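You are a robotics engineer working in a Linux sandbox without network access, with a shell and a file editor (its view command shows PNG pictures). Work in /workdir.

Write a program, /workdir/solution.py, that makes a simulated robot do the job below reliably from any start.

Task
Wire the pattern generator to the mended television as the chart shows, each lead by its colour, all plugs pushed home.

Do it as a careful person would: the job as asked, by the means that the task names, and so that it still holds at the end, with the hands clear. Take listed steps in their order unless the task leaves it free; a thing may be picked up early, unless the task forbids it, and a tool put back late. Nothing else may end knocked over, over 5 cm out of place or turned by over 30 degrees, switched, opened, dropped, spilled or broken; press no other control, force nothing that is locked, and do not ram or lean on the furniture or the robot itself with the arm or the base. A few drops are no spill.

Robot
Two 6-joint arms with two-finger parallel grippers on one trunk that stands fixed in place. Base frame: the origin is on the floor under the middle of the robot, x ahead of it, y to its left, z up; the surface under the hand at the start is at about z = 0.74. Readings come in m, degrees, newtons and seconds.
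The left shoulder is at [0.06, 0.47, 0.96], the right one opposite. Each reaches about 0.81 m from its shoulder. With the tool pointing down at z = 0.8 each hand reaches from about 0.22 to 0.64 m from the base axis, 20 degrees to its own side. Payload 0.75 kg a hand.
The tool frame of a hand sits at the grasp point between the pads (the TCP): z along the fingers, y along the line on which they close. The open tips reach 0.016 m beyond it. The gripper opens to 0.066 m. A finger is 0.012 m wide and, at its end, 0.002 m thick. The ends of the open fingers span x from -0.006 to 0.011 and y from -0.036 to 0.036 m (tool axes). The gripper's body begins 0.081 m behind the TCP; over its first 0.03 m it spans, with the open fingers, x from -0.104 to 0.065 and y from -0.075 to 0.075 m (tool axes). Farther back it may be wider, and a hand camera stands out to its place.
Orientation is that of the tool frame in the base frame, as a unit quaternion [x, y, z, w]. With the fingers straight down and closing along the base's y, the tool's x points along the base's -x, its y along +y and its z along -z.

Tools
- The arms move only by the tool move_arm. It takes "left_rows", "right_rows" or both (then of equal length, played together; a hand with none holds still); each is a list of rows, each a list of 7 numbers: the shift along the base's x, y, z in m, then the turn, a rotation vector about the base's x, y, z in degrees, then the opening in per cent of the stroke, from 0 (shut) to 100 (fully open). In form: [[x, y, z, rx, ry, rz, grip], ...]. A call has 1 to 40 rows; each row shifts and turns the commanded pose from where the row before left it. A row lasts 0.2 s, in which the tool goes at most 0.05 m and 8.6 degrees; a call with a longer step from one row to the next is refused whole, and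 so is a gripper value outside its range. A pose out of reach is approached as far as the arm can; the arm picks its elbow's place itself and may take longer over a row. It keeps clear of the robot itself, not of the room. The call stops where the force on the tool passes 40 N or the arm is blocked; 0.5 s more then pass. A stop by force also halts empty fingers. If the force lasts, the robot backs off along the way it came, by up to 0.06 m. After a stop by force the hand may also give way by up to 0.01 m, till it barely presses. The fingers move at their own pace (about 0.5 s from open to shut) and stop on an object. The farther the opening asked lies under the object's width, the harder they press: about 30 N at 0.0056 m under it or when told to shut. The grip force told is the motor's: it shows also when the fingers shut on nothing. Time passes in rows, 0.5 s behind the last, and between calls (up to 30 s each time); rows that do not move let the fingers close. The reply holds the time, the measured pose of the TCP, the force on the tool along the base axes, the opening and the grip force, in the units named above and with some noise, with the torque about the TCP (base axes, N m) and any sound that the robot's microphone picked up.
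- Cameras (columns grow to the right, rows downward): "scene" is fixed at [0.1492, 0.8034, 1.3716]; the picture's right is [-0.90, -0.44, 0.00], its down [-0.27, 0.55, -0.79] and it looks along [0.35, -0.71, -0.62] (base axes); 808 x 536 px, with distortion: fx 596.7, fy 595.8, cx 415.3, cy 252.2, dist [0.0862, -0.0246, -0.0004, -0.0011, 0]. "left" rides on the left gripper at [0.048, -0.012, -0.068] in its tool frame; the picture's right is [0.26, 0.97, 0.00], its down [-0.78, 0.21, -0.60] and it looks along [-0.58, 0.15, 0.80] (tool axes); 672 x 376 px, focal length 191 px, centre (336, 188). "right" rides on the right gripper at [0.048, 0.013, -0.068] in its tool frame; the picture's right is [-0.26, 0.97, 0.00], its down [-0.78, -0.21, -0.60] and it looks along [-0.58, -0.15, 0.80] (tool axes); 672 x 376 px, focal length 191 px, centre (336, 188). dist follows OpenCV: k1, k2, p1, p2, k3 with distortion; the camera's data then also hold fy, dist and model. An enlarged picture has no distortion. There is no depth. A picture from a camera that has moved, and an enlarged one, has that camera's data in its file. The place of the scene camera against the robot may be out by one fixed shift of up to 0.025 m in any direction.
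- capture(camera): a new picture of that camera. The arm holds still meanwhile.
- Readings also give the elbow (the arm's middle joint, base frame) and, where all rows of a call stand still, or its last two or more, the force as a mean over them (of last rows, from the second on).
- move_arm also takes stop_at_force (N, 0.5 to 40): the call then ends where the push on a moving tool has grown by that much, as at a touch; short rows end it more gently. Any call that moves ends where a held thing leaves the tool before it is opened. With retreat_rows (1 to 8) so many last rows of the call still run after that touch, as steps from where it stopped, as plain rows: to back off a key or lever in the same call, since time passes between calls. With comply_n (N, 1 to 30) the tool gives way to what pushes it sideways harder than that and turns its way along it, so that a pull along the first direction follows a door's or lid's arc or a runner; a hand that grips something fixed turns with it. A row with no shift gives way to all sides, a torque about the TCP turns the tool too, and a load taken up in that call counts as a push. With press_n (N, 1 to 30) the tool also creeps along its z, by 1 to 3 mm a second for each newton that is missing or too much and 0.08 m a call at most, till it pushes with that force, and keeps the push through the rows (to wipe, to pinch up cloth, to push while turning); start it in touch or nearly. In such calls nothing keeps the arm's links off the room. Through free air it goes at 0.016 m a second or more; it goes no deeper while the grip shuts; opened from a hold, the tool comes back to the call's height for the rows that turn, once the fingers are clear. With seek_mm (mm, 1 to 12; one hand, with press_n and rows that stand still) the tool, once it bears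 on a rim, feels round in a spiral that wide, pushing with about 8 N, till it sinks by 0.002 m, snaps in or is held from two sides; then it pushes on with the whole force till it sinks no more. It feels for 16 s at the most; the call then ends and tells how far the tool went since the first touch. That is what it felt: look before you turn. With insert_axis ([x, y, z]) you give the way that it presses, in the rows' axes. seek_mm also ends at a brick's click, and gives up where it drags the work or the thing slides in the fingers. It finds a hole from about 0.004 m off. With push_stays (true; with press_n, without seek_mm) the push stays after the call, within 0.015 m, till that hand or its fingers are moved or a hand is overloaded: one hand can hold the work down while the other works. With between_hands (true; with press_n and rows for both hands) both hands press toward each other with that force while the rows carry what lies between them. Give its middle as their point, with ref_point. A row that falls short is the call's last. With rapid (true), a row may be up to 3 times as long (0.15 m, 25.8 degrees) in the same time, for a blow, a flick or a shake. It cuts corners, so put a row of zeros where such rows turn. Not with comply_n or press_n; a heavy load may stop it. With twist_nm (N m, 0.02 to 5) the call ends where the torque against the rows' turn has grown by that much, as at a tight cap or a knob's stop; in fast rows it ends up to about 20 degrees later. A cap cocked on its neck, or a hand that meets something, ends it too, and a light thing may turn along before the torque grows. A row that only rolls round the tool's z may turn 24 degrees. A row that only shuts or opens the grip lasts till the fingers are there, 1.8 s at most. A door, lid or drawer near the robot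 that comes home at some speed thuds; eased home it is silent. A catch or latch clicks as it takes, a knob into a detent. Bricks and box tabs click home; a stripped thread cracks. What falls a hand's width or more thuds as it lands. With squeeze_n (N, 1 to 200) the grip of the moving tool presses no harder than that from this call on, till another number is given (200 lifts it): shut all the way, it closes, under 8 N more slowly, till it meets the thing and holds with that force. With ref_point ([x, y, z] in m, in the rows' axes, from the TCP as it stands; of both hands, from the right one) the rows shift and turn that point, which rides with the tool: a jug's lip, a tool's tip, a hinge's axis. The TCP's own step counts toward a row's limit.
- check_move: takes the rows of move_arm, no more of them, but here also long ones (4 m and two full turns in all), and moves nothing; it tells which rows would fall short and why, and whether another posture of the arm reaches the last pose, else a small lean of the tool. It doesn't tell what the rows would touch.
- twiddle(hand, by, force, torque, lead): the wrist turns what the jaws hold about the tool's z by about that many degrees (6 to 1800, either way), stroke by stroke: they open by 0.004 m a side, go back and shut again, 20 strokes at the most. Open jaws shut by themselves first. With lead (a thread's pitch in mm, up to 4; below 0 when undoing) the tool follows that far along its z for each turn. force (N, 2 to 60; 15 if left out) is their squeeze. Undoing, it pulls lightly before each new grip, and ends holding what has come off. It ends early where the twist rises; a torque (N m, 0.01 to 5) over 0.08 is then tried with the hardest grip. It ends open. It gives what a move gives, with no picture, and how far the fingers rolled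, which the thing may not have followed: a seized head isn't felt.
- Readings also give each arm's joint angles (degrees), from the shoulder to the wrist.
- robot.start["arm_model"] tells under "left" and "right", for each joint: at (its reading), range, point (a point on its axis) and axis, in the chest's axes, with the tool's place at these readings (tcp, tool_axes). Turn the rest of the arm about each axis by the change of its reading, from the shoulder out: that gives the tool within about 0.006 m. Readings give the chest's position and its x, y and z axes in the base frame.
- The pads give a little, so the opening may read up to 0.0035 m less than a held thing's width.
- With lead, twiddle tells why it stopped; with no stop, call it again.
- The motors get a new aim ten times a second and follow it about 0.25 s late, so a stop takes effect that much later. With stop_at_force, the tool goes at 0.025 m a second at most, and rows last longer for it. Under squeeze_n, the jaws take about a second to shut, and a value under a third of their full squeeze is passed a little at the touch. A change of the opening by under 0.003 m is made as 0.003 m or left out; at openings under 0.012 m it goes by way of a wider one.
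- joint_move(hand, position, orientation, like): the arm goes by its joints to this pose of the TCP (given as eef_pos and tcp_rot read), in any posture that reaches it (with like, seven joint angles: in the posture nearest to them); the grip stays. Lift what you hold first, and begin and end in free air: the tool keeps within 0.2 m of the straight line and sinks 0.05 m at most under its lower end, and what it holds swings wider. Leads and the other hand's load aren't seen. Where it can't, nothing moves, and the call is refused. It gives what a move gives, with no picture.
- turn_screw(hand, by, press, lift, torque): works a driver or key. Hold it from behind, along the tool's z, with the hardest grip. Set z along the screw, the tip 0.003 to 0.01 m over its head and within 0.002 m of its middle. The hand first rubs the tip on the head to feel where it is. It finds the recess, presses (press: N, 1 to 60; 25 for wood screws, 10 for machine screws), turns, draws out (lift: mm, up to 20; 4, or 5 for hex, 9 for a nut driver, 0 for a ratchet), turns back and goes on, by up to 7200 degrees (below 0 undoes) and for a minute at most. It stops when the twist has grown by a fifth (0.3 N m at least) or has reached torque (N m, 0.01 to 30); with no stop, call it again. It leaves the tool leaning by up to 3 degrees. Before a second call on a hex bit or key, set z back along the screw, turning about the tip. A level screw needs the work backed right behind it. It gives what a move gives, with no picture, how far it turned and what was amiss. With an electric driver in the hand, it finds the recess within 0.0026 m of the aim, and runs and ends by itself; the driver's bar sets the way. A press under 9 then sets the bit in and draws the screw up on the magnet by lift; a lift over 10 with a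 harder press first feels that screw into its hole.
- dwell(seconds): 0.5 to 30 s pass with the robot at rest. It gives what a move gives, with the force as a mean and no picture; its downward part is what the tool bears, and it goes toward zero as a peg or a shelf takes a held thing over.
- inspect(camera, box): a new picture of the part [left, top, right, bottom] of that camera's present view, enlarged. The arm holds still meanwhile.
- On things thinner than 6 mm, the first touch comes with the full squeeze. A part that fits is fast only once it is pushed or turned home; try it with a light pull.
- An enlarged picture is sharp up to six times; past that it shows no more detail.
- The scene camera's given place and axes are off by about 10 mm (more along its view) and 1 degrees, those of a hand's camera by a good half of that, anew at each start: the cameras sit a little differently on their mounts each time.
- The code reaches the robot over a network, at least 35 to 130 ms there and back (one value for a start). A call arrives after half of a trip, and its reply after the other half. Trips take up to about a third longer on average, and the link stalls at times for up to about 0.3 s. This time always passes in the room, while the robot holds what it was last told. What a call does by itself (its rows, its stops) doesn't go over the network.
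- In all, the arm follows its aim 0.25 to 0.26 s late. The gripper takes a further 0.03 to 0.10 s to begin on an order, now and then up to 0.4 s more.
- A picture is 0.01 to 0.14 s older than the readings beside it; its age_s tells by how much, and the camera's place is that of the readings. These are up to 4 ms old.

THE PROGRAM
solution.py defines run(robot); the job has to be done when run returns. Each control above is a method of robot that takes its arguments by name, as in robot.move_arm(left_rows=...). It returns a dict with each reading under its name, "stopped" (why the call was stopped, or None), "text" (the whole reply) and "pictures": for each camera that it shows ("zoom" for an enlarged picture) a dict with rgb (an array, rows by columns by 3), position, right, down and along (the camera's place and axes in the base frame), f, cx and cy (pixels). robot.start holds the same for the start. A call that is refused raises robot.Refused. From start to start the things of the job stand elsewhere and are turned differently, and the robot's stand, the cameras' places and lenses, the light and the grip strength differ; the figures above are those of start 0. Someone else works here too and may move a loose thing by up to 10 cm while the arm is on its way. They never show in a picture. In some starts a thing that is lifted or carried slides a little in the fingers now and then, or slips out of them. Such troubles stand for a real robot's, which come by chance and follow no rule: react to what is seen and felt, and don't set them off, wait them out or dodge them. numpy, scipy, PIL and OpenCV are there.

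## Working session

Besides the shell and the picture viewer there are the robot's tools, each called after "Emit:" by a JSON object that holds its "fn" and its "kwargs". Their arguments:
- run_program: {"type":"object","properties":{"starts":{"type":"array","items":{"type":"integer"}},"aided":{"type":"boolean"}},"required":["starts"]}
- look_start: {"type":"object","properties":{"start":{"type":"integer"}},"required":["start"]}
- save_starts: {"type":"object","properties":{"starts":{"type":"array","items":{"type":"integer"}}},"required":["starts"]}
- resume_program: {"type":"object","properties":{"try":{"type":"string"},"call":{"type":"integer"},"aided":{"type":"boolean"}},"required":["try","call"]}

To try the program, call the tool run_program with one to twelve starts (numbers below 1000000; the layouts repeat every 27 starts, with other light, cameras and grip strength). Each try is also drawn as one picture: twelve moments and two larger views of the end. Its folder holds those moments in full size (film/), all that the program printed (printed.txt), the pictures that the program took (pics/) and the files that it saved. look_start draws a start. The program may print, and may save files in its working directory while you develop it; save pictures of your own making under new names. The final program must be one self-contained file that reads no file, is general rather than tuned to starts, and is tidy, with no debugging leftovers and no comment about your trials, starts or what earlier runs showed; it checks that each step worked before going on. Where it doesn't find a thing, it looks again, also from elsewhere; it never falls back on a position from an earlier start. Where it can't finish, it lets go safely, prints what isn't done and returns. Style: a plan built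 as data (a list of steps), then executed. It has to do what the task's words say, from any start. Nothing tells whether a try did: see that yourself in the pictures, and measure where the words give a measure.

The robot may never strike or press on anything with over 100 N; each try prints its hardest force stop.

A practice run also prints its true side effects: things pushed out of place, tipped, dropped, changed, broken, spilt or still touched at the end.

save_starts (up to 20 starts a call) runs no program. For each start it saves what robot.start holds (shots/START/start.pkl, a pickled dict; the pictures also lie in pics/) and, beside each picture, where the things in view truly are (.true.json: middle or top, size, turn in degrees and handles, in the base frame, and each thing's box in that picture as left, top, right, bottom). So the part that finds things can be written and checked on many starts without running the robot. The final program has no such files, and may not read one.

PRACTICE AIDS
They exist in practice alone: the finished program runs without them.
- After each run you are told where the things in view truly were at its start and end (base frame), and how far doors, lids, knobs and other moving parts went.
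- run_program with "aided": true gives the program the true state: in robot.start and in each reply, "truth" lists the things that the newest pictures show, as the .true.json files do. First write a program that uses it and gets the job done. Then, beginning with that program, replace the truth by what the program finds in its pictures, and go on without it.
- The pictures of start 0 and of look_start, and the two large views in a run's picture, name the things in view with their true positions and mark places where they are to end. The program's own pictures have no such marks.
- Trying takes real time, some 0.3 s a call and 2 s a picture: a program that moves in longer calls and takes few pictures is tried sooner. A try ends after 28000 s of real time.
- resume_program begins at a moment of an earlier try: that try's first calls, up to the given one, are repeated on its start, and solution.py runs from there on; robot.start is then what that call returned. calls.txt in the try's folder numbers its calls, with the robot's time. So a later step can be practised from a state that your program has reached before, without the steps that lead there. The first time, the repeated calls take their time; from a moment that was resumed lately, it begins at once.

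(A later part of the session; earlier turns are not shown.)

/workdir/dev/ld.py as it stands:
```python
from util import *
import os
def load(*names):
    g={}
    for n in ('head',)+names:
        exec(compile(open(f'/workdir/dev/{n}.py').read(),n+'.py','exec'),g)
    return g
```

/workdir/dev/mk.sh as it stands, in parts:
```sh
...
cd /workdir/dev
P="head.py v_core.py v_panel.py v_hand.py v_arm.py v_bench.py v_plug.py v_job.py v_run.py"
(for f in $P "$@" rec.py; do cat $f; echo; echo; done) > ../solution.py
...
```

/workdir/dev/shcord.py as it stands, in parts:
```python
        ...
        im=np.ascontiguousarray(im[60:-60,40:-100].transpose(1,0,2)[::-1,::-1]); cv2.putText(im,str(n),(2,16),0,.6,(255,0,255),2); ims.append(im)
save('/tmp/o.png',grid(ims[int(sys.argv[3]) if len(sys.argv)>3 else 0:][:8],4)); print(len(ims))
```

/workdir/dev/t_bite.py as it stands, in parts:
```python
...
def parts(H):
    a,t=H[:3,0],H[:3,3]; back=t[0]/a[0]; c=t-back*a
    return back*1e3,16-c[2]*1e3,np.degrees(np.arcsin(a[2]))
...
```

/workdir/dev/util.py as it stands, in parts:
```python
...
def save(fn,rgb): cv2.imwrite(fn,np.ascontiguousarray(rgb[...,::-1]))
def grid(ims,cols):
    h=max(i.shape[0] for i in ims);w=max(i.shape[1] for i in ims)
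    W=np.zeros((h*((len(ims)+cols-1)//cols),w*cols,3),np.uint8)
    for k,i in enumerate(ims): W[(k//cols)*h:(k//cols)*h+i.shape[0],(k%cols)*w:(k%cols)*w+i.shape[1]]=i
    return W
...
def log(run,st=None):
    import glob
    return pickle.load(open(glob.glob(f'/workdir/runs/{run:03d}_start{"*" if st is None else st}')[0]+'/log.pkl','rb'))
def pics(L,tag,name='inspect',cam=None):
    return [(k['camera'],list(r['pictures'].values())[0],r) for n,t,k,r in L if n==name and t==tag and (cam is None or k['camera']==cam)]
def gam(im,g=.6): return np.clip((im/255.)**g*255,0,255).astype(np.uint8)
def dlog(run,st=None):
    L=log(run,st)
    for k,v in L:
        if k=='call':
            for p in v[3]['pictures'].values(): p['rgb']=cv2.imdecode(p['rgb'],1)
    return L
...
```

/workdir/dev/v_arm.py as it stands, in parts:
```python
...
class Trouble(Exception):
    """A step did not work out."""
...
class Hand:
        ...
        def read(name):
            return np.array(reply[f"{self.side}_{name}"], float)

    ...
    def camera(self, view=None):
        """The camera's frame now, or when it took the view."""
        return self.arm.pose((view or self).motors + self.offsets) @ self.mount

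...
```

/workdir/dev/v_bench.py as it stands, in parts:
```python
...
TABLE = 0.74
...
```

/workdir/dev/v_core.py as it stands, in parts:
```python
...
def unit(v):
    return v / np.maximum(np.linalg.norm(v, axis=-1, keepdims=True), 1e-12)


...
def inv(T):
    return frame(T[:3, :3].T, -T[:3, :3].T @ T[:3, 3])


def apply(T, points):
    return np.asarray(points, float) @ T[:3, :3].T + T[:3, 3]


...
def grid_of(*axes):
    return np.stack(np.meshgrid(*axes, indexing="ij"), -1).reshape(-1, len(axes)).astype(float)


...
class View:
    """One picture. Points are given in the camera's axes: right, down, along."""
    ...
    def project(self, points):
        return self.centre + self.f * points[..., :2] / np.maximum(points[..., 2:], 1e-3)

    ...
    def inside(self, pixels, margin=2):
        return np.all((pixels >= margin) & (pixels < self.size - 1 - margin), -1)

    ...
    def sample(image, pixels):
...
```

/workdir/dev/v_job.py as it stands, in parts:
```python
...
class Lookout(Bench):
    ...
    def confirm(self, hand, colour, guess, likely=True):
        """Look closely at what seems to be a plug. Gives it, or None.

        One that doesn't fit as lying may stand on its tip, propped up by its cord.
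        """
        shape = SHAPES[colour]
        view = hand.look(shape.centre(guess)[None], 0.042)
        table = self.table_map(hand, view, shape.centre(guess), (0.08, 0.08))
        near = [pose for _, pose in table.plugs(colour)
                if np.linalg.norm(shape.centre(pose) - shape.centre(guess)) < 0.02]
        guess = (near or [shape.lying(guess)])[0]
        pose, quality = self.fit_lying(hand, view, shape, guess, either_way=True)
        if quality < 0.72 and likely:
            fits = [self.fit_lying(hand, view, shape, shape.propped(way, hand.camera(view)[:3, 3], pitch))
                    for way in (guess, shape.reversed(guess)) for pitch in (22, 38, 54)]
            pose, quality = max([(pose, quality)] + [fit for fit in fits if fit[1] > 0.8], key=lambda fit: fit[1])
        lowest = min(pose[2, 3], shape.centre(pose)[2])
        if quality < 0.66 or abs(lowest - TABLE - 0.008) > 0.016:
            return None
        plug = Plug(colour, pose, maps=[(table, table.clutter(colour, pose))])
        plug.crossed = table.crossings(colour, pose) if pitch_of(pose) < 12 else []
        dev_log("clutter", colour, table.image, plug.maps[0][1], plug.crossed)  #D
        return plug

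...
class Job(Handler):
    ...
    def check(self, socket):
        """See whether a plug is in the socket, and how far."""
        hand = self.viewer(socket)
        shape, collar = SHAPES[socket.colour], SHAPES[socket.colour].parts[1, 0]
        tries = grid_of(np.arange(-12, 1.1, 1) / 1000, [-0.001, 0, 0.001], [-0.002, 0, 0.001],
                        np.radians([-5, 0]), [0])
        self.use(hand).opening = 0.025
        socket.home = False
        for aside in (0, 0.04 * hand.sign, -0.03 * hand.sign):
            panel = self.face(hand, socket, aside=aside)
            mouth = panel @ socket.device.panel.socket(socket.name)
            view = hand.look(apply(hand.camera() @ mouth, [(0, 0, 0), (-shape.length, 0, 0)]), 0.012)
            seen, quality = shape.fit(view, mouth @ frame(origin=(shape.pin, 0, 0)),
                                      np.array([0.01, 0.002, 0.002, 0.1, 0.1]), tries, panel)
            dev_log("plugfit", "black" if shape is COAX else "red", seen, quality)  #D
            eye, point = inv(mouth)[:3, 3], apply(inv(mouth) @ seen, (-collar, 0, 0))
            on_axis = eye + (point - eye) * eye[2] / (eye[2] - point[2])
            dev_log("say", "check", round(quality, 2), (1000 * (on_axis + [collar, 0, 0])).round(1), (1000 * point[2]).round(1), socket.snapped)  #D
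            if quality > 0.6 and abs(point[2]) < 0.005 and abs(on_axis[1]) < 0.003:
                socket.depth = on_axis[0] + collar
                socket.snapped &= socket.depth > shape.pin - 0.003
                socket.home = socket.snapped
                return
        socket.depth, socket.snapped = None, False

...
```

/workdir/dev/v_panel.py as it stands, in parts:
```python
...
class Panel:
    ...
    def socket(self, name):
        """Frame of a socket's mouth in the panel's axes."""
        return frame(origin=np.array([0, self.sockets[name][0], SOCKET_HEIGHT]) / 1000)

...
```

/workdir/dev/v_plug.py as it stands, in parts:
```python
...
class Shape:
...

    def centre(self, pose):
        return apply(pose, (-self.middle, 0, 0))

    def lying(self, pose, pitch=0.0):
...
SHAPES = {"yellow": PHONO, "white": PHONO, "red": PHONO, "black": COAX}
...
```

Emit:
{"fn": "run_program", "kwargs": {"starts": [45,46,47,49,50,51,52,53,54,71]}}

```text
start 45: the program ran to its end; ended at 1047 s after 680 calls; force stops 0; side effects: none; picture: runs/040_start45/film.png
truly, at the start (base frame, m): yellow lead middle [0.421, -0.072, 0.745]; yellow plug middle [0.429, 0.216, 0.746], turned 173.0 degrees; yellow plug middle [0.412, -0.359, 0.746], turned -19.0 degrees; white lead middle [0.307, 0.074, 0.742]; white plug middle [0.322, 0.365, 0.746], turned -3.0 degrees; white plug middle [0.293, -0.217, 0.746], turned -5.0 degrees; red lead middle [0.416, 0.049, 0.745]; red plug middle [0.427, 0.336, 0.746], turned 0.0 degrees; red plug middle [0.487, -0.22, 0.746], turned -146.0 degrees; black lead middle [0.415, -0.112, 0.742]; black plug middle [0.37, 0.172, 0.747], turned 8.0 degrees; black plug middle [0.462, -0.396, 0.747], turned 8.0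 degrees; mended television middle [0.65, -0.169, 0.862], turned -91.0 degrees; pattern generator middle [0.625, 0.154, 0.788], turned -66.0 degrees
truly, at the end (base frame, m): yellow lead middle [0.399, -0.023, 0.761]; yellow plug middle [0.511, 0.186, 0.795], turned -64.0 degrees; yellow plug middle [0.499, -0.127, 0.795], turned -92.0 degrees; white lead middle [0.381, -0.017, 0.764]; white plug middle [0.526, 0.154, 0.795], turned -72.0 degrees; white plug middle [0.499, -0.161, 0.795], turned -100.0 degrees; red lead middle [0.406, -0.023, 0.762]; red plug middle [0.541, 0.122, 0.795], turned -65.0 degrees; red plug middle [0.499, -0.197, 0.795], turned -92.0 degrees; black lead middle [0.412, -0.066, 0.766]; black plug middle [0.557, 0.08, 0.794], turned -62.0 degrees; black plug middle [0.498, -0.082, 0.795], turned -91.0 degrees; blue fuse pack middle [0.372, -0.69, 0.751], turned -84.0 degrees; green battery pack middle [0.502, -0.69, 0.749], turned -95.0 degrees; brown flat box lid flap middle [0.452, -0.784, 0.741], turned to 0.0 degrees (shut 90.0, open 0.0); brown flat box left lid wing middle [0.337, -0.882, 0.741], turned to 0.0 degrees (shut 90.0, open 0.0)
truly, parts that move: brown flat box left lid wing turns from 90 (shut) to 0 (open) degrees: 0 at the start, 0 to 0 on the way, 0 at the end; brown flat box lid flap turns from 90 (shut) to 0 (open) degrees: 0 at the start, 0 to 0 on the way, 0 at the end
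found 8
rtr 1.6 laid; rtr 0.0 p13 in; ygl 14.0 laid; ygl 0.0 p13 in; bgl 0.0 p13 in; rgl 0.0 p13 in; ytr 0.6 p13 in; btr 0.0 p13 in; wtr 0.6 p13 in; wgl 0.6 p13 in; All eight plugs are home, as the chart shows.
cpu 49

start 46: the program ran to its end; ended at 1350 s after 881 calls; force stops 0; side effects: none; picture: runs/040_start46/film.png
truly, at the start (base frame, m): yellow lead middle [0.359, -0.033, 0.743]; yellow plug middle [0.339, 0.256, 0.746], turned 4.0 degrees; yellow plug middle [0.392, -0.319, 0.746], turned -150.0 degrees; white lead middle [0.287, -0.114, 0.742]; white plug middle [0.321, 0.175, 0.746], turned -7.0 degrees; red lead middle [0.408, -0.117, 0.743]; red plug middle [0.399, 0.173, 0.746], turned 0.0 degrees; red plug middle [0.412, -0.407, 0.746], turned -177.0 degrees; black lead middle [0.38, -0.227, 0.742]; black plug middle [0.442, 0.052, 0.747], turned -14.0 degrees; black plug middle [0.315, -0.506, 0.747], turned -13.0 degrees; mended television middle [0.608, -0.283, 0.862], turned -107.0 degrees; pattern generator middle [0.597, 0.033, 0.788], turned -102.0 degrees
truly, at the end (base frame, m): yellow lead middle [0.373, -0.009, 0.761]; yellow plug middle [0.524, 0.125, 0.795], turned -100.0 degrees; yellow plug middle [0.474, -0.201, 0.795], turned -109.0 degrees; white lead middle [0.363, -0.048, 0.764]; white plug middle [0.516, 0.091, 0.795], turned 80.0 degrees; white plug middle [0.465, -0.235, 0.795], turned 77.0 degrees; red lead middle [0.366, -0.053, 0.763]; red plug middle [0.509, 0.057, 0.795], turned 77.0 degrees; red plug middle [0.455, -0.268, 0.795], turned 74.0 degrees; black lead middle [0.44, -0.098, 0.767]; black plug middle [0.497, 0.014, 0.795], turned 76.0 degrees; black plug middle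 [0.485, -0.158, 0.795], turned 78.0 degrees; blue fuse pack middle [0.322, -0.79, 0.751], turned -84.0 degrees; green battery pack middle [0.452, -0.79, 0.749], turned -95.0 degrees; mended television middle [0.608, -0.283, 0.862], turned -107.0 degrees
truly, parts that move: brown flat box lid flap turns from 90 (shut) to 0 (open) degrees: 0 at the start, 0 to 0 on the way, 0 at the end
found 8
bgr 1.3 p13 in; ytr 0.0 p9 in; rtr 10.4 laid; rtr 0.3 p13 in; rgl 1.2 p13 in; ygl 11.4 laid; ygl 11.4 laid; ygl 11.4 laid; ygl 12.1 laid; Could not connect the yellow lead in VIDEO of the generator: its plug hasn't gone into the socket.
Could not connect the white lead in LEFT of the generator: its plug is no longer where it was seen.
btr 0.3 p13 in; wtr 1.6 laid; wtr 0.6 p13 in; ygl 12.1 laid; ygl 11.4 laid; ygl 12.1 laid; ygl 0.0 p17 in; wgl 0.6 p15 in; All eight plugs are home, as the chart shows.
cpu 93

start 47: the program ran to its end; ended at 908 s after 603 calls; force stops 0; side effects: none; picture: runs/040_start47/film.png
truly, at the start (base frame, m): yellow lead middle [0.357, -0.023, 0.742]; yellow plug middle [0.357, 0.265, 0.746], turned -5.0 degrees; yellow plug middle [0.367, -0.314, 0.746], turned -3.0 degrees; white lead middle [0.305, -0.113, 0.744]; white plug middle [0.281, 0.171, 0.746], turned 4.0 degrees; white plug middle [0.302, -0.396, 0.746], turned -179.0 degrees; red lead middle [0.399, 0.067, 0.742]; red plug middle [0.386, 0.357, 0.746], turned -141.0 degrees; red plug middle [0.412, -0.223, 0.746], turned -176.0 degrees; black lead middle [0.32, -0.013, 0.742]; black plug middle [0.329, 0.273, 0.747], turned -4.0 degrees; black plug middle [0.317, -0.296, 0.747], turned 8.0 degrees; pattern generator middle [0.561, 0.128, 0.788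], turned -69.0 degrees; wiring chart middle [0.724, 0.269, 0.88], turned -92.0 degrees; mended television middle [0.612, -0.187, 0.862], turned -95.0 degrees
truly, at the end (base frame, m): yellow lead middle [0.335, -0.008, 0.762]; yellow plug middle [0.449, 0.165, 0.795], turned -64.0 degrees; yellow plug middle [0.466, -0.133, 0.795], turned -96.0 degrees; white lead middle [0.339, -0.06, 0.763]; white plug middle [0.461, 0.132, 0.795], turned -66.0 degrees; white plug middle [0.462, -0.169, 0.795], turned -94.0 degrees; red lead middle [0.342, -0.034, 0.761]; red plug middle [0.474, 0.1, 0.795], turned -69.0 degrees; red plug middle [0.459, -0.203, 0.795], turned 87.0 degrees; black lead middle [0.337, -0.023, 0.761]; black plug middle [0.488, 0.057, 0.794], turned -66.0 degrees; black plug middle [0.468, -0.089, 0.794], turned -99.0 degrees
truly, parts that move: brown flat box lid flap turns from 90 (shut) to 0 (open) degrees: 0 at the start, 0 to 0 on the way, 0 at the end; brown flat box lid turns from 90 (shut) to 0 (open) degrees: 0 at the start, 0 to 0 on the way, 0 at the end
found 8
rtr 1.9  in; ygl 0.0 p13 in; ytr 0.0 p13 in; bgl 0.0 p13 in; wgl 0.0 p5 in; btr 0.0 p13 in; rgl 0.6 p15 in; wtr 0.6 p13 in; All eight plugs are home, as the chart shows.
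cpu 45

start 49: the program ran to its end; ended at 1199 s after 755 calls; force stops 0; side effects: none; picture: runs/040_start49/film.png
truly, at the start (base frame, m): yellow lead middle [0.436, -0.072, 0.742]; yellow plug middle [0.466, 0.217, 0.746], turned -8.0 degrees; yellow plug middle [0.407, -0.362, 0.746], turned -9.0 degrees; white lead middle [0.237, 0.025, 0.742]; white plug middle [0.228, 0.315, 0.746], turned 1.0 degrees; white plug middle [0.247, -0.266, 0.746], turned 0.0 degrees; red lead middle [0.413, 0.029, 0.742]; red plug middle [0.435, 0.32, 0.746], turned 179.0 degrees; red plug middle [0.397, -0.262, 0.746], turned -174.0 degrees; black lead middle [0.313, 0.15, 0.742]; black plug middle [0.322, 0.438, 0.747], turned -2.0 degrees; black plug middle [0.306, -0.139, 0.747], turned -2.0 degrees; mended television middle [0.596, -0.114, 0.862], turned -100.0 degrees; pattern generator middle [0.61, 0.185, 0.788], turned -76.0 degrees; wiring chart middle [0.762, 0.22, 0.88], turned -90.0 degrees
truly, at the end (base frame, m): yellow lead middle [0.348, 0.079, 0.763]; yellow plug middle [0.505, 0.237, 0.795], turned 103.0 degrees; yellow plug middle [0.454, -0.05, 0.795], turned 82.0 degrees; white lead middle [0.344, 0.055, 0.765]; white plug middle [0.513, 0.203, 0.795], turned 105.0 degrees; white plug middle [0.449, -0.085, 0.795], turned 82.0 degrees; red lead middle [0.351, 0.043, 0.762]; red plug middle [0.521, 0.169, 0.795], turned 102.0 degrees; red plug middle [0.442, -0.119, 0.795], turned 124.0 degrees; black lead middle [0.356, 0.081, 0.764]; black plug middle [0.53, 0.125, 0.795], turned 100.0 degrees; black plug middle [0.46, -0.006, 0.794], turned 85.0 degrees; blue fuse pack middle [0.322, -0.64, 0.751], turned -84.0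 degrees; green battery pack middle [0.452, -0.64, 0.749], turned -95.0 degrees; brown flat box lid flap middle [0.402, -0.734, 0.741], turned to 0.0 degrees (shut 90.0, open 0.0); brown flat box left lid wing middle [0.286, -0.832, 0.741], turned to 0.0 degrees (shut 90.0, open 0.0)
truly, parts that move: brown flat box lid flap turns from 90 (shut) to 0 (open) degrees: 0 at the start, 0 to 0 on the way, 0 at the end; brown flat box left lid wing turns from 90 (shut) to 0 (open) degrees: 0 at the start, 0 to 0 on the way, 0 at the end; brown flat box lid turns from 90 (shut) to 0 (open) degrees: 0 at the start, 0 to 0 on the way, 0 at the end
found 8
ygl 0.6 p13 in; rgl 0.6 p21p13 in; rtr 10.0 laid; rtr 0.0 p17 in; btr 0.0 p13 in; ytr 1.6 p13 in; wtr 11.3 laid; wtr 0.6 p13 in; bgl 11.4 laid; bgl 0.0 p13 in; wgl 11.3 laid; wgl 0.6 p13 in; All eight plugs are home, as the chart shows.
cpu 55

start 50: the program ran to its end; ended at 1564 s after 899 calls; force stops 0; side effects: none; picture: runs/040_start50/film.png
truly, at the start (base frame, m): yellow lead middle [0.282, 0.1, 0.742]; yellow plug middle [0.278, 0.391, 0.746], turned -1.0 degrees; yellow plug middle [0.288, -0.191, 0.746], turned -2.0 degrees; white lead middle [0.264, -0.112, 0.742]; white plug middle [0.266, 0.179, 0.746], turned -1.0 degrees; white plug middle [0.263, -0.403, 0.746], turned -3.0 degrees; red lead middle [0.453, -0.028, 0.742]; red plug middle [0.491, 0.261, 0.746], turned 175.0 degrees; red plug middle [0.417, -0.317, 0.746], turned 174.0 degrees; black lead middle [0.33, 0.055, 0.742]; black plug middle [0.328, 0.344, 0.747], turned 0.0 degrees; black plug middle [0.334, -0.234, 0.747], turned 0.0 degrees; pattern generator middle [0.612, 0.118, 0.788], turned -95.0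 degrees
truly, at the end (base frame, m): yellow lead middle [0.378, 0.047, 0.763]; yellow plug middle [0.529, 0.201, 0.794], turned -91.0 degrees; yellow plug middle [0.475, -0.145, 0.795], turned 82.0 degrees; white lead middle [0.347, -0.024, 0.757]; white plug middle [0.525, 0.166, 0.795], turned -93.0 degrees; white plug middle [0.268, -0.3, 0.746], turned 170.0 degrees; red lead middle [0.368, -0.004, 0.76]; red plug middle [0.523, 0.131, 0.795], turned -34.0 degrees; red plug middle [0.469, -0.18, 0.795], turned -101.0 degrees; black lead middle [0.359, 0.03, 0.76]; black plug middle [0.516, 0.087, 0.794], turned -91.0 degrees; black plug middle [0.485, -0.066, 0.794], turned -105.0 degrees; blue fuse pack middle [0.322, -0.69, 0.751], turned -84.0 degrees; green battery pack middle [0.452, -0.69, 0.749], turned -95.0 degrees; brown flat box lid flap middle [0.402, -0.784, 0.741], turned to 0.0 degrees (shut 90.0, open 0.0); brown flat box left lid wing middle [0.286, -0.882, 0.741], turned to 0.0 degrees (shut 90.0, open 0.0)
truly, parts that move: brown flat box lid flap turns from 90 (shut) to 0 (open) degrees: 0 at the start, 0 to 0 on the way, 0 at the end; brown flat box left lid wing turns from 90 (shut) to 0 (open) degrees: 0 at the start, 0 to 0 on the way, 0 at the end
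found 8
rgl 10.5 laid; rgl 0.7 p13 in; rtr 10.0 laid; rtr 0.0 p13 in; btr 0.0 p15 in; wtr 0.0 p13 in; Could not connect the yellow lead in VIDEO of the television: its plug is no longer where it was seen.
bgl 0.0 p13 in; wgl 1.6 p13 in; ygl 0.3 p17 in; Could not connect the yellow lead in VIDEO of the television: its plug isn't to be found.
Could not connect the yellow lead in VIDEO of the television: its plug isn't to be found.
Could not connect the yellow lead in VIDEO of the television: its plug isn't to be found.
Could not connect the yellow lead in VIDEO of the television: its plug isn't to be found.
Not done: the yellow lead in VIDEO of the television.
cpu 99

start 51: the program ran to its end; ended at 1128 s after 703 calls; force stops 0; side effects: none; picture: runs/040_start51/film.png
truly, at the start (base frame, m): yellow lead middle [0.289, 0.058, 0.742]; yellow plug middle [0.287, 0.349, 0.746], turned -1.0 degrees; yellow plug middle [0.292, -0.233, 0.746], turned -3.0 degrees; white lead middle [0.237, -0.015, 0.742]; white plug middle [0.237, 0.276, 0.746], turned 0.0 degrees; white plug middle [0.239, -0.306, 0.746], turned -2.0 degrees; red lead middle [0.42, 0.097, 0.742]; red plug middle [0.456, 0.386, 0.746], turned 175.0 degrees; red plug middle [0.386, -0.192, 0.746], turned 174.0 degrees; black lead middle [0.344, 0.076, 0.742]; black plug middle [0.354, 0.364, 0.747], turned -3.0 degrees; black plug middle [0.335, -0.213, 0.747], turned -2.0 degrees; mended television middle [0.629, -0.211, 0.862], turned -103.0 degrees; pattern generator middle [0.561, 0.123, 0.788], turned -68.0 degrees
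truly, at the end (base frame, m): yellow lead middle [0.336, -0.003, 0.762]; yellow plug middle [0.449, 0.158, 0.795], turned -67.0 degrees; yellow plug middle [0.492, -0.138, 0.795], turned -162.0 degrees; white lead middle [0.336, -0.026, 0.763]; white plug middle [0.462, 0.126, 0.795], turned -67.0 degrees; white plug middle [0.483, -0.172, 0.794], turned -106.0 degrees; red lead middle [0.351, -0.037, 0.759]; red plug middle [0.475, 0.093, 0.795], turned -67.0 degrees; red plug middle [0.476, -0.206, 0.795], turned -110.0 degrees; black lead middle [0.365, 0.011, 0.764]; black plug middle [0.49, 0.051, 0.795], turned -67.0 degrees; black plug middle [0.5, -0.093, 0.794], turned 136.0 degrees; blue fuse pack middle [0.322, -0.69, 0.751], turned -84.0 degrees; green battery pack middle [0.452, -0.69, 0.749], turned -95.0 degrees; brown flat box lid flap middle [0.402, -0.784, 0.741], turned to 0.0 degrees (shut 90.0, open 0.0); brown flat box left lid wing middle [0.286, -0.882, 0.741], turned to 0.0 degrees (shut 90.0, open 0.0)
truly, parts that move: brown flat box lid flap turns from 90 (shut) to 0 (open) degrees: 0 at the start, 0 to 0 on the way, 0 at the end; brown flat box left lid wing turns from 90 (shut) to 0 (open) degrees: 0 at the start, 0 to 0 on the way, 0 at the end
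found 8
rtr 0.0 p13 in; btr 0.0 p13 in; ytr 0.0 p9 in; rgl 1.6 laid; rgl 0.0 p13 in; bgl 0.0 p13 in; ygl 0.0 p9 in; wgl 11.3 laid; wgl 0.6 p15 in; wtr 11.3 laid; wtr 0.6 p13 in; All eight plugs are home, as the chart shows.
cpu 65

start 52: the program ran to its end; ended at 1427 s after 870 calls; force stops 0; side effects: none; picture: runs/040_start52/film.png
truly, at the start (base frame, m): yellow lead middle [0.344, -0.112, 0.745]; yellow plug middle [0.355, 0.17, 0.746], turned -16.0 degrees; yellow plug middle [0.339, -0.392, 0.746], turned -177.0 degrees; white lead middle [0.35, -0.026, 0.742]; white plug middle [0.374, 0.257, 0.746], turned -6.0 degrees; white plug middle [0.324, -0.307, 0.747], turned -161.0 degrees; red lead middle [0.429, 0.003, 0.742]; red plug middle [0.405, 0.293, 0.746], turned -173.0 degrees; red plug middle [0.455, -0.287, 0.746], turned -174.0 degrees; black lead middle [0.362, -0.229, 0.744]; black plug middle [0.389, 0.057, 0.747], turned 176.0 degrees; black plug middle [0.353, -0.518, 0.747], turned -2.0 degrees; pattern generator middle [0.575, 0.009, 0.788], turned -106.0 degrees
truly, at the end (base frame, m): yellow lead middle [0.375, -0.052, 0.761]; yellow plug middle [0.509, 0.104, 0.795], turned 74.0 degrees; yellow plug middle [0.486, -0.228, 0.795], turned -93.0 degrees; white lead middle [0.365, -0.085, 0.761]; white plug middle [0.5, 0.07, 0.795], turned 74.0 degrees; white plug middle [0.482, -0.262, 0.795], turned 87.0 degrees; red lead middle [0.369, -0.1, 0.76]; red plug middle [0.491, 0.037, 0.795], turned 74.0 degrees; red plug middle [0.48, -0.297, 0.795], turned 86.0 degrees; black lead middle [0.364, -0.127, 0.763]; black plug middle [0.476, -0.006, 0.794], turned 71.0 degrees; black plug middle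 [0.487, -0.183, 0.795], turned -96.0 degrees; blue fuse pack middle [0.322, -0.79, 0.751], turned -84.0 degrees; green battery pack middle [0.452, -0.79, 0.749], turned -95.0 degrees; mended television middle [0.632, -0.28, 0.862], turned -95.0 degrees
found 8
rtr 10.6 laid; rtr 0.0 p13 in; tow; bgl 0.3 p21p9 in; wtr 12.1 laid; wtr 12.1 laid; wtr 11.4 laid; wtr 0.0 p15 in; ygl 12.1 laid; ygl 0.0 p15 in; Could not connect the yellow lead in VIDEO of the television: its plug is no longer where it was seen.
wgl 0.0 p13 in; rgl 0.0 p13 in; btr 0.0 p13 in; ytr 0.0 p13 in; All eight plugs are home, as the chart shows.
cpu 80

start 53: the program ran to its end; ended at 1062 s after 658 calls; force stops 0; side effects: none; picture: runs/040_start53/film.png
truly, at the start (base frame, m): yellow lead middle [0.36, -0.08, 0.743]; yellow plug middle [0.378, 0.21, 0.746], turned -179.0 degrees; yellow plug middle [0.356, -0.371, 0.746], turned -4.0 degrees; white lead middle [0.26, 0.009, 0.742]; white plug middle [0.26, 0.3, 0.746], turned 0.0 degrees; white plug middle [0.261, -0.282, 0.746], turned -2.0 degrees; red lead middle [0.403, -0.059, 0.744]; red plug middle [0.347, 0.22, 0.746], turned -1.0 degrees; red plug middle [0.46, -0.338, 0.746], turned -164.0 degrees; black lead middle [0.358, 0.1, 0.743]; black plug middle [0.306, 0.379, 0.747], turned 6.0 degrees; black plug middle [0.42, -0.177, 0.747], turned -146.0 degrees
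truly, at the end (base frame, m): yellow lead middle [0.355, 0.024, 0.764]; yellow plug middle [0.462, -0.105, 0.795], turned 91.0 degrees; white lead middle [0.347, 0.013, 0.763]; white plug middle [0.461, -0.14, 0.795], turned -93.0 degrees; red lead middle [0.356, -0.021, 0.762]; red plug middle [0.461, -0.175, 0.795], turned -92.0 degrees; black lead middle [0.346, 0.024, 0.763]; black plug middle [0.514, 0.104, 0.794], turned -72.0 degrees; black plug middle [0.459, -0.06, 0.794], turned -95.0 degrees; blue fuse pack middle [0.322, -0.69, 0.751], turned -84.0 degrees; green battery pack middle [0.452, -0.69, 0.749], turned -95.0 degrees; brown flat box lid flap middle [0.402, -0.784, 0.741], turned to 0.0 degrees (shut 90.0, open 0.0); brown flat box left lid wing middle [0.286, -0.882, 0.741], turned to 0.0 degrees (shut 90.0, open 0.0)
truly, parts that move: brown flat box lid flap turns from 90 (shut) to 0 (open) degrees: 0 at the start, 0 to 0 on the way, 0 at the end; brown flat box left lid wing turns from 90 (shut) to 0 (open) degrees: 0 at the start, 0 to 0 on the way, 0 at the end
found 8
btr 13.2 laid; btr 0.0 p13 in; ygl 0.0 p13 in; rgl 0.0 p13 in; rtr 2.6 p13 in; ytr 0.0 p13 in; wtr 1.2 p13 in; wgl 1.2 p15 in; bgl 0.0 p13 in; All eight plugs are home, as the chart shows.
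cpu 47

start 54: the program ran to its end; ended at 1330 s after 765 calls; force stops 0; side effects: none; picture: runs/040_start54/film.png
truly, at the start (base frame, m): yellow lead middle [0.325, 0.134, 0.743]; yellow plug middle [0.267, 0.413, 0.746], turned 5.0 degrees; yellow plug middle [0.372, -0.147, 0.746], turned 5.0 degrees; white lead middle [0.32, -0.074, 0.743]; white plug middle [0.368, -0.359, 0.746], turned 7.0 degrees; red lead middle [0.414, 0.034, 0.742]; red plug middle [0.418, 0.325, 0.746], turned -179.0 degrees; red plug middle [0.413, -0.257, 0.746], turned -179.0 degrees; black lead middle [0.32, 0.067, 0.742]; black plug middle [0.336, 0.354, 0.747], turned -2.0 degrees; black plug middle [0.309, -0.219, 0.747], turned 0.0 degrees; pattern generator middle [0.581, 0.176, 0.788], turned -70.0 degrees; mended television middle [0.627, -0.111, 0.862], turned -91.0 degrees; wiring chart middle [0.747, 0.238, 0.88], turned -92.0 degrees
truly, at the end (base frame, m): yellow lead middle [0.348, 0.085, 0.761]; yellow plug middle [0.471, 0.215, 0.795], turned -69.0 degrees; yellow plug middle [0.477, -0.069, 0.795], turned 134.0 degrees; white lead middle [0.348, 0.002, 0.763]; white plug middle [0.482, 0.182, 0.795], turned -68.0 degrees; white plug middle [0.476, -0.104, 0.795], turned -92.0 degrees; red lead middle [0.356, 0.012, 0.759]; red plug middle [0.494, 0.15, 0.795], turned -66.0 degrees; red plug middle [0.476, -0.139, 0.795], turned -93.0 degrees; black lead middle [0.351, 0.036, 0.765]; black plug middle [0.508, 0.107, 0.795], turned -69.0 degrees; black plug middle [0.475, -0.024, 0.794], turned 94.0 degrees; blue fuse pack middle [0.322, -0.64, 0.751], turned -84.0 degrees; green battery pack middle [0.452, -0.64, 0.749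], turned -95.0 degrees; brown flat box lid flap middle [0.402, -0.734, 0.741], turned to 0.0 degrees (shut 90.0, open 0.0); brown flat box left lid wing middle [0.286, -0.832, 0.741], turned to 0.0 degrees (shut 90.0, open 0.0)
truly, parts that move: brown flat box lid flap turns from 90 (shut) to 0 (open) degrees: 0 at the start, 0 to 0 on the way, 0 at the end; brown flat box lid turns from 90 (shut) to 0 (open) degrees: 0 at the start, 0 to 0 on the way, 0 at the end; brown flat box right lid wing turns from 90 (shut) to 0 (open) degrees: 0 at the start, 0 to 0 on the way, 0 at the end; brown flat box left lid wing turns from 90 (shut) to 0 (open) degrees: 0 at the start, 0 to 0 on the way, 0 at the end
found 8
ytr 0.0 p19 in; rgl 10.0 laid; rgl 0.0 p17 in; rtr 10.0 laid; rtr 0.0 p13 in; btr 0.0 p15 in; wgl 12.1 laid; wgl 0.0 p13 in; bgl 0.0 p5p15p13 in; wtr 0.6 p13 in; ygl 0.0 p13 in; All eight plugs are home, as the chart shows.
cpu 55

start 71: the program ran to its end; ended at 1254 s after 773 calls; force stops 0; side effects: none; picture: runs/040_start71/film.png
truly, at the start (base frame, m): yellow lead middle [0.446, -0.22, 0.743]; yellow plug middle [0.476, 0.062, 0.746], turned -14.0 degrees; yellow plug middle [0.44, -0.505, 0.746], turned -2.0 degrees; white lead middle [0.269, 0.013, 0.742]; white plug middle [0.308, 0.302, 0.746], turned -8.0 degrees; white plug middle [0.232, -0.275, 0.746], turned -10.0 degrees; red lead middle [0.458, -0.096, 0.744]; red plug middle [0.472, 0.188, 0.746], turned -9.0 degrees; red plug middle [0.449, -0.381, 0.746], turned -175.0 degrees; black lead middle [0.38, -0.157, 0.742]; black plug middle [0.385, 0.132, 0.747], turned -2.0 degrees; black plug middle [0.377, -0.446, 0.747], turned -1.0 degrees;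 pattern generator middle [0.617, 0.097, 0.788], turned -86.0 degrees; mended television middle [0.659, -0.203, 0.862], turned -89.0 degrees; wiring chart middle [0.754, 0.121, 0.88], turned -88.0 degrees
truly, at the end (base frame, m): yellow lead middle [0.4, -0.035, 0.762]; yellow plug middle [0.521, 0.166, 0.795], turned -85.0 degrees; yellow plug middle [0.507, -0.165, 0.795], turned -90.0 degrees; white lead middle [0.387, -0.038, 0.765]; white plug middle [0.524, 0.131, 0.795], turned -76.0 degrees; white plug middle [0.507, -0.2, 0.795], turned -88.0 degrees; red lead middle [0.399, -0.05, 0.76]; red plug middle [0.526, 0.096, 0.795], turned -85.0 degrees; red plug middle [0.508, -0.235, 0.795], turned -91.0 degrees; black lead middle [0.376, -0.039, 0.761]; black plug middle [0.506, -0.12, 0.795], turned -91.0 degrees; blue fuse pack middle [0.322, -0.74, 0.751], turned -84.0 degrees; green battery pack middle [0.452, -0.74, 0.749], turned -95.0 degrees; brown flat box lid flap middle [0.402, -0.834, 0.741], turned to 0.0 degrees (shut 90.0, open 0.0)
truly, parts that move: brown flat box lid flap turns from 90 (shut) to 0 (open) degrees: 0 at the start, 0 to 0 on the way, 0 at the end
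found 8
rgl 1.6 laid; rgl 0.0 p15 in; ygl 10.6 laid; ygl 12.1 laid; ygl 0.0 p13 in; bgl 0.7 p13 in; rtr 0.0 p13 in; wgl 0.6 p15 in; btr 0.0 p13 in; ytr 0.0 p13 in; wtr 11.3 laid; wtr 0.6 p17 in; All eight plugs are home, as the chart shows.
cpu 60
```

```bash
cd /workdir/dev; python tr.py 40 50 0 480 match strain push advance plugfit measure down 2>/dev/null | grep -v "regrip\|STOP\|taken\|drag" | cut -c1-130 | head -40
```

```text
49 survey red 1.06 [486 258 746] True
50 survey black 0.93 [326 344 747] True
51 survey black 0.84 [194 182 747] False
54 survey white 0.69 [198 -20 746] False
55 survey black 0.92 [338 -230 747] True
59 survey yellow 1.08 [292 -184 746] True
60 survey red 1.03 [422 -310 746] True
64 survey white 0.91 [264 170 746] True
65 survey white 0.86 [198 208 746] False
68 survey white 0.82 [294 -190 746] True
77 survey yellow 0.85 [276 388 746] True
80 HOLD the red lead in RIGHT of the generator left tilt-20 roll0 back32 raised0.0 bite4.9 open22 False
96 !! spot [0.4884 0.2617 0.7454] 84 [ 0.425   0.2117 83.6898] 0.07494315348401905
105 HOLD the red lead in RIGHT of the generator left tilt30 roll0 back29 raised0.0 bite4.4 open22 False
149 !! check 0.92 [9.3 0.3 0. ] -2.2 False
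165 !! check 0.91 [14.1  0.3  0. ] -2.2 True
169 HOLD the red lead in RIGHT of the television right tilt0 roll0 back32 raised0.0 bite6.2 open22 False
188 !! spot [ 0.4226 -0.3094  0.7455] -101 [   0.365    -0.3094 -101.3514] 0.05764581448279765
197 HOLD the red lead in RIGHT of the television right tilt30 roll0 back34 raised0.0 bite4.4 open22 False
240 !! check 0.93 [10. -0.  0.] -1.3 False
256 !! check 0.93 [13.8 -0.1  0. ] -1.3 True
259 HOLD the black lead in AERIAL of the television right tilt30 roll0 back30 raised0.0 bite5.0 open23 False
305 !! check 0.81 [4.6 0.2 0. ] 1.9 False
328 !! check 0.92 [ 8.5 -0.6  0. ] 0.5 True
332 HOLD the white lead in LEFT of the television right tilt30 roll0 back34 raised0.0 bite4.4 open18 False
376 !! check 0.95 [10.4  0.1  0. ] -0.5 False
392 !! check 0.93 [14.2  0.3  0. ] 0.3 True
395 !! its plug is no longer where it was seen
399 HOLD the black lead in RF OUT of the generator left tilt30 roll0 back30 raised0.0 bite5.0 open23 False
442 !! check 0.85 [5.  0.4 0. ] 0.6 False
458 !! check 0.9 [8.8 0.7 0. ] 0.1 True
461 HOLD the white lead in LEFT of the generator left tilt25 roll10 back34 raised0.0 bite3.1 open22 False
```

```bash
cd /workdir/dev && python - <<'E'
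from util import *
ims=[]
for k,v in dlog(40,50):
    if k=='call' and v[0] in(58,59,67,68,331,332,345,392,64):
        p=list(v[3]['pictures'].values()); 
        if not p: continue
        im=p[0]['rgb'][...,:3].copy(); cv2.putText(im,'%d %s'%(v[0],v[2]['camera']),(4,20),0,.7,(255,0,255),2); ims.append(cv2.resize(im,None,fx=.75,fy=.75,interpolation=cv2.INTER_AREA))
save('/tmp/o.png',grid(ims,3))
E
```

```text
(no output)
```

View /tmp/o.png

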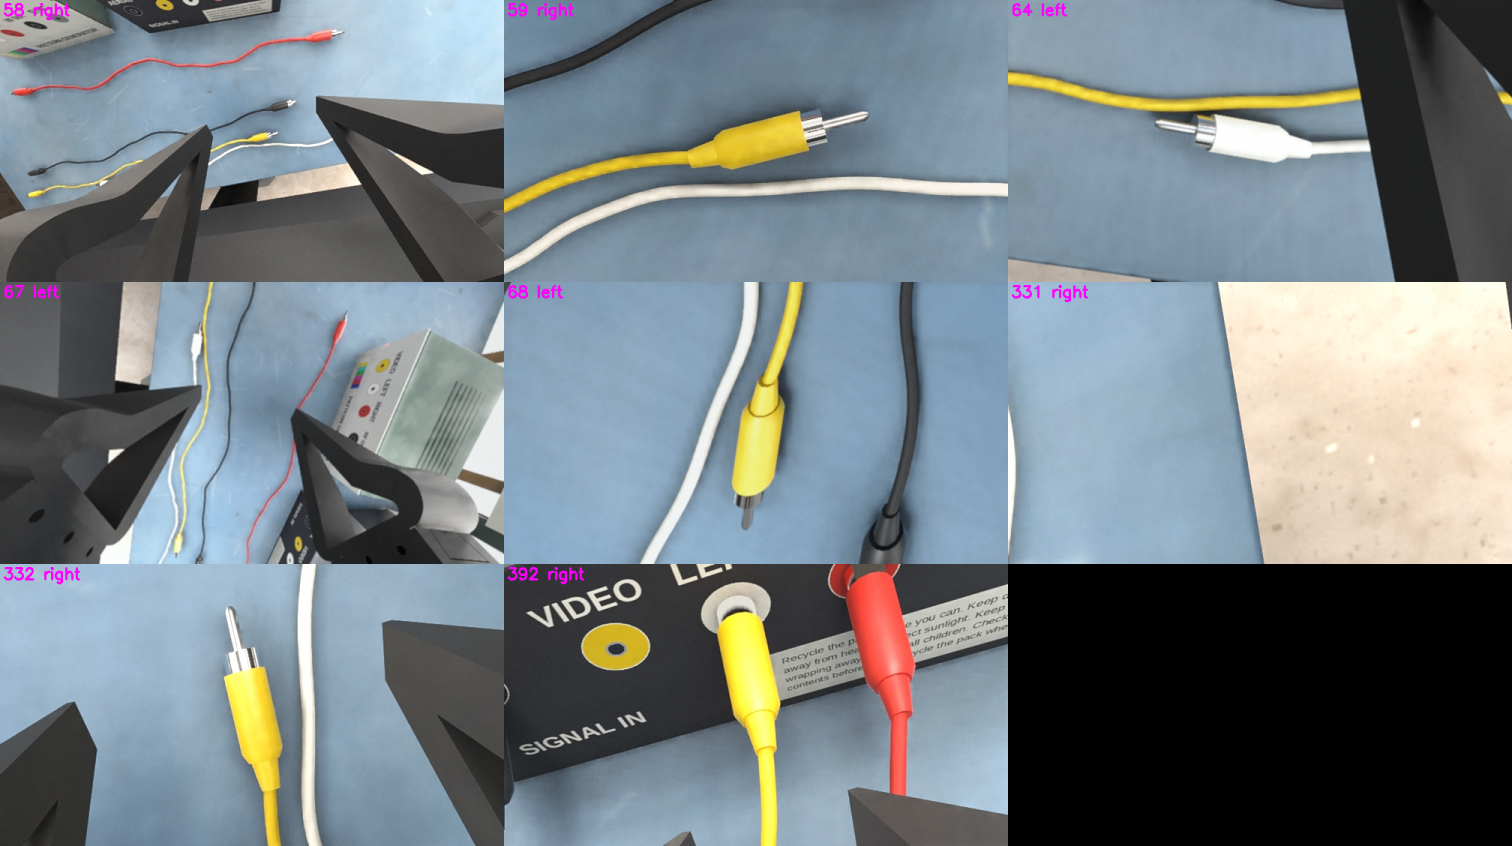

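```bash
cd /workdir/dev && cat > t_col.py <<'E'
from ld import *
import glob,re,pickle
g=load('v_core','v_panel','v_hand','v_arm','v_bench','v_plug'); globals().update(g)
def body(view,shape,T):
    eye=inv(T)[:3,3]; up=unit(eye*[0,1,1]); side=np.cross(up,[1,0,0])
    b,a=grid_of(np.linspace(shape.parts[1,0]+.002,shape.parts[2,0]-.002,12),np.linspace(-.6,.6,5)).T
    P=apply(T,np.outer(b,[-1,0,0])+shape.radius*(np.outer(np.cos(a),up)+np.outer(np.sin(a),side)))
    px=view.project(P); ok=view.inside(px)
    return view.sample(view.image,px)[ok]
out=[]
for d in sorted(glob.glob('/workdir/runs/03[18]_*'))+sorted(glob.glob('/workdir/runs/040_*')):
    run,st=map(int,re.findall(r'(\d+)_start(\d+)',d)[0]); pend=None
    for k,v in log(run,st):
        if k=='call':
            n=v[0]
            if v[3]['pictures']: pic=list(v[3]['pictures'].values())[0]; fits=[]
        elif k=='note':
            who=None
            if v[0]=='plugfit': fits.append(v)
            if v[0]=='clutter': who,col='confirm',v[1]
            if v[0]=='hold': cur=v[1].split()[1]
            if v[0]=='measure' or v[0]=='taken' and v[3] is not None: who,col='hand',cur
            if v[0]=='say' and v[1]=='check' and v[2]>.6: who,col='check',None
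            if who:
                f=max(fits,key=lambda f:f[3]); p=dict(pic); p['rgb']=cv2.imdecode(p['rgb'],cv2.IMREAD_UNCHANGED)
                s=body(View(p),SHAPES[f[1]],f[2])
                out.append((run,st,n,who,col or ('black' if f[1]=='black' else '?'),np.median(s,0)))
pickle.dump(out,open('cols.pkl','wb'))
E
python t_col.py; python - <<'E'
import pickle,numpy as np
O=pickle.load(open('/workdir/dev/cols.pkl','rb'))
def feat(c):
    r,g,b=np.log(c+6); return r-b,r-g,np.exp((r+g+b)/3)-6
for who in('confirm','hand','check'):
  for col in('yellow','white','red','black','?'):
    R=[o for o in O if o[3]==who and o[4]==col]
    if not R: continue
    F=np.array([feat(o[5]) for o in R]); print(who,col,len(R),*[np.percentile(F[:,i],[0,1,50,99,100]).round(2 if i<2 else 0) for i in range(3)])
print([(o[:3],np.round(feat(o[5]),2)) for o in O if o[4]=='white' and feat(o[5])[0]>.35])
F=np.array([feat(o[5]) for o in O if o[4]=='?']); print(np.histogram(F[:,0],np.arange(-.3,2.5,.1))[0]); print(np.histogram(F[:,1],np.arange(-.3,2.5,.1))[0])
E
```

```text
confirm yellow 178 [0.42 0.49 1.2  1.66 1.79] [-0.01 -0.    0.12  0.2   0.21] [ 75.  86. 148. 215. 221.]
confirm white 153 [-0.07 -0.06  0.    0.78  1.05] [-0.04 -0.04  0.    0.06  0.06] [156. 174. 246. 255. 255.]
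confirm red 175 [0.56 0.75 1.02 1.44 1.47] [0.57 0.75 0.97 1.16 1.2 ] [ 54.  56. 100. 151. 173.]
confirm black 166 [-0.2  -0.2  -0.06  0.05  0.09] [-0.08 -0.07 -0.01  0.06  0.08] [ 37.  37.  71. 113. 133.]
hand yellow 254 [0.97 1.14 1.52 1.85 1.93] [0.   0.06 0.16 0.22 0.7 ] [ 41.  45.  96. 163. 182.]
hand white 250 [-0.1  -0.09  0.02  1.47  1.52] [-0.05 -0.04  0.01  0.15  0.17] [ 81.  84. 167. 254. 254.]
hand red 276 [0.94 0.99 1.14 1.55 1.57] [0.65 0.73 1.07 1.23 1.26] [ 22.  28.  67. 105. 107.]
hand black 349 [-0.23 -0.21 -0.07  0.23  0.43] [-0.08 -0.08 -0.01  0.15  0.18] [21. 25. 45. 73. 79.]
check black 172 [-0.17 -0.17 -0.06  0.04  0.06] [-0.06 -0.06 -0.01  0.06  0.07] [ 35.  38.  60. 100. 110.]
check ? 493 [-0.07 -0.06  1.07  1.59  1.62] [-0.04 -0.03  0.13  1.12  1.16] [ 59.  63. 135. 255. 255.]
[((31, 38, 57), array([8.0000e-01, 3.0000e-02, 1.8756e+02], dtype=float32)), ((40, 46, 49), array([7.7000e-01, 5.0000e-02, 1.9214e+02], dtype=float32)), ((40, 50, 68), array([7.200e-01, 1.000e-02, 1.871e+02], dtype=float32)), ((40, 50, 332), array([1.050e+00, 5.000e-02, 1.742e+02], dtype=float32)), ((40, 50, 347), array([1.4700e+00, 1.4000e-01, 1.4579e+02], dtype=float32)), ((40, 50, 353), array([  1.52,   0.17, 111.97], dtype=float32)), ((40, 50, 359), array([  1.49,   0.16, 112.22], dtype=float32)), ((40, 50, 371), array([  1.47,   0.16, 142.9 ], dtype=float32))]
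[  0   0  62 100   3   0   0   0   1   2   3   9  29  64  84  41  24  46
  22   3   0   0   0   0   0   0   0]
[  0   0  57 150 116   0   0   0   0   0   0   2  33 111  24   0   0   0
   0   0   0   0   0   0   0   0   0]
```

```bash
cd /workdir/dev && python - <<'E'
s=open('v_plug.py').read()
s=s.replace('''    def centre(self, pose):
        return apply(pose, (-self.middle, 0, 0))
''','''    def is_coloured(self, view, T, colour):
        """Whether the body of the plug at T, in the camera's axes, has this colour."""
        up = unit(inv(T)[:3, 3] * [0, 1, 1])
        back, angle = grid_of(np.linspace(*self.parts[1:3, 0], 14)[1:-1], np.linspace(-0.6, 0.6, 5)).T[..., None]
        skin = self.radius * (up * np.cos(angle) + np.cross(up, [1, 0, 0]) * np.sin(angle)) - back * [1, 0, 0]
        red, green, blue = np.median(view.sample(view.image, view.project(apply(T, skin))), 0) + 6
        if red > 1.5 * green:
            return colour == "red"
        if red > 1.35 * blue:
            return colour == "yellow"
        return colour == "white" and green > 105 or colour == "black" and green < 165

    def centre(self, pose):
        return apply(pose, (-self.middle, 0, 0))
''')
open('v_plug.py','w').write(s)
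s=open('v_job.py').read()
s=s.replace('''        if quality < 0.66 or abs(lowest - TABLE - 0.008) > 0.016:
            return None
''','''        if (quality < 0.66 or abs(lowest - TABLE - 0.008) > 0.016
                or not shape.is_coloured(view, inv(hand.camera(view)) @ pose, colour)):
            return None
''')
s=s.replace('''        socket.home = False
        for aside in''','''        socket.home = stranger = False
        for aside in''')
s=s.replace('''                socket.snapped &= socket.depth > shape.pin - 0.003
                socket.home = socket.snapped
                return
        socket.depth''','''                stranger = not shape.is_coloured(view, seen, socket.colour)
                if not stranger:
                    socket.snapped &= socket.depth > shape.pin - 0.003
                    socket.home = socket.snapped
                    return
        if stranger:
            raise Trouble("the plug in the socket has another colour")
        socket.depth''')
open('v_job.py','w').write(s)
E
python - <<'E'
import pickle,numpy as np
O=pickle.load(open('/workdir/dev/cols.pkl','rb'))
print(sorted(int(o[5][1]) for o in O if o[3]=='check' and o[4]=='?' and o[5][0]+6<1.35*(o[5][2]+6))[:6])
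E
cat > shspot.py <<'E'
from util import *
import sys
run=int(sys.argv[1]); ims=[]
for a in sys.argv[2:]:
  st,lo,hi=map(int,a.split(':')); n=0
  for k,v in log(run,st):
    if k=='call': n=v[0]
    if k!='note' or not lo<=n<=hi: continue
    if v[0]=='spots': maps=v[1]
    if v[0]=='hold': H=v
    if v[0]=='say' and v[1]=='spot':
        c,h,sp,cost=v[2:]; C=np.array([.2,c[1]-.17]); can=np.zeros((340,330,3),np.float32); got=np.zeros((340,330))
        for im,seen,cl,corner in maps:
            M=np.float32([[1,0,1e3*(corner[0]-C[0])],[0,1,1e3*(corner[1]-C[1])]]); w=lambda x:cv2.warpAffine(np.float32(x),M,(330,340))
            s=(w(seen)>.9)&(got==0); can[s]=w(im)[s]; got+=s
        can=gam(np.clip(can,0,255).astype(np.uint8),.7).copy()
        for p,hh,col in((c,h,(0,255,0)),(sp,sp[2],(255,0,255))):
            u=(np.array(p[:2])-C)*1e3; d=np.array([np.cos(np.radians(hh)),np.sin(np.radians(hh))])
            cv2.arrowedLine(can,tuple(map(int,u-20*d)),tuple(map(int,u+30*d)),col,1,cv2.LINE_AA)
        can=np.ascontiguousarray(can.transpose(1,0,2)[::-1,::-1]); cv2.putText(can,'%d:%d b%.0f c%.2f'%(st,n,H[3]['back']*1e3,cost),(2,14),0,.5,(255,0,255),1); ims.append(can)
save('/tmp/o.png',grid(ims[:12],4)); print(len(ims))
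E
python shspot.py 40 46:300:900 52:250:480
```

```text
[153, 164, 169, 171, 173, 184]
12
```

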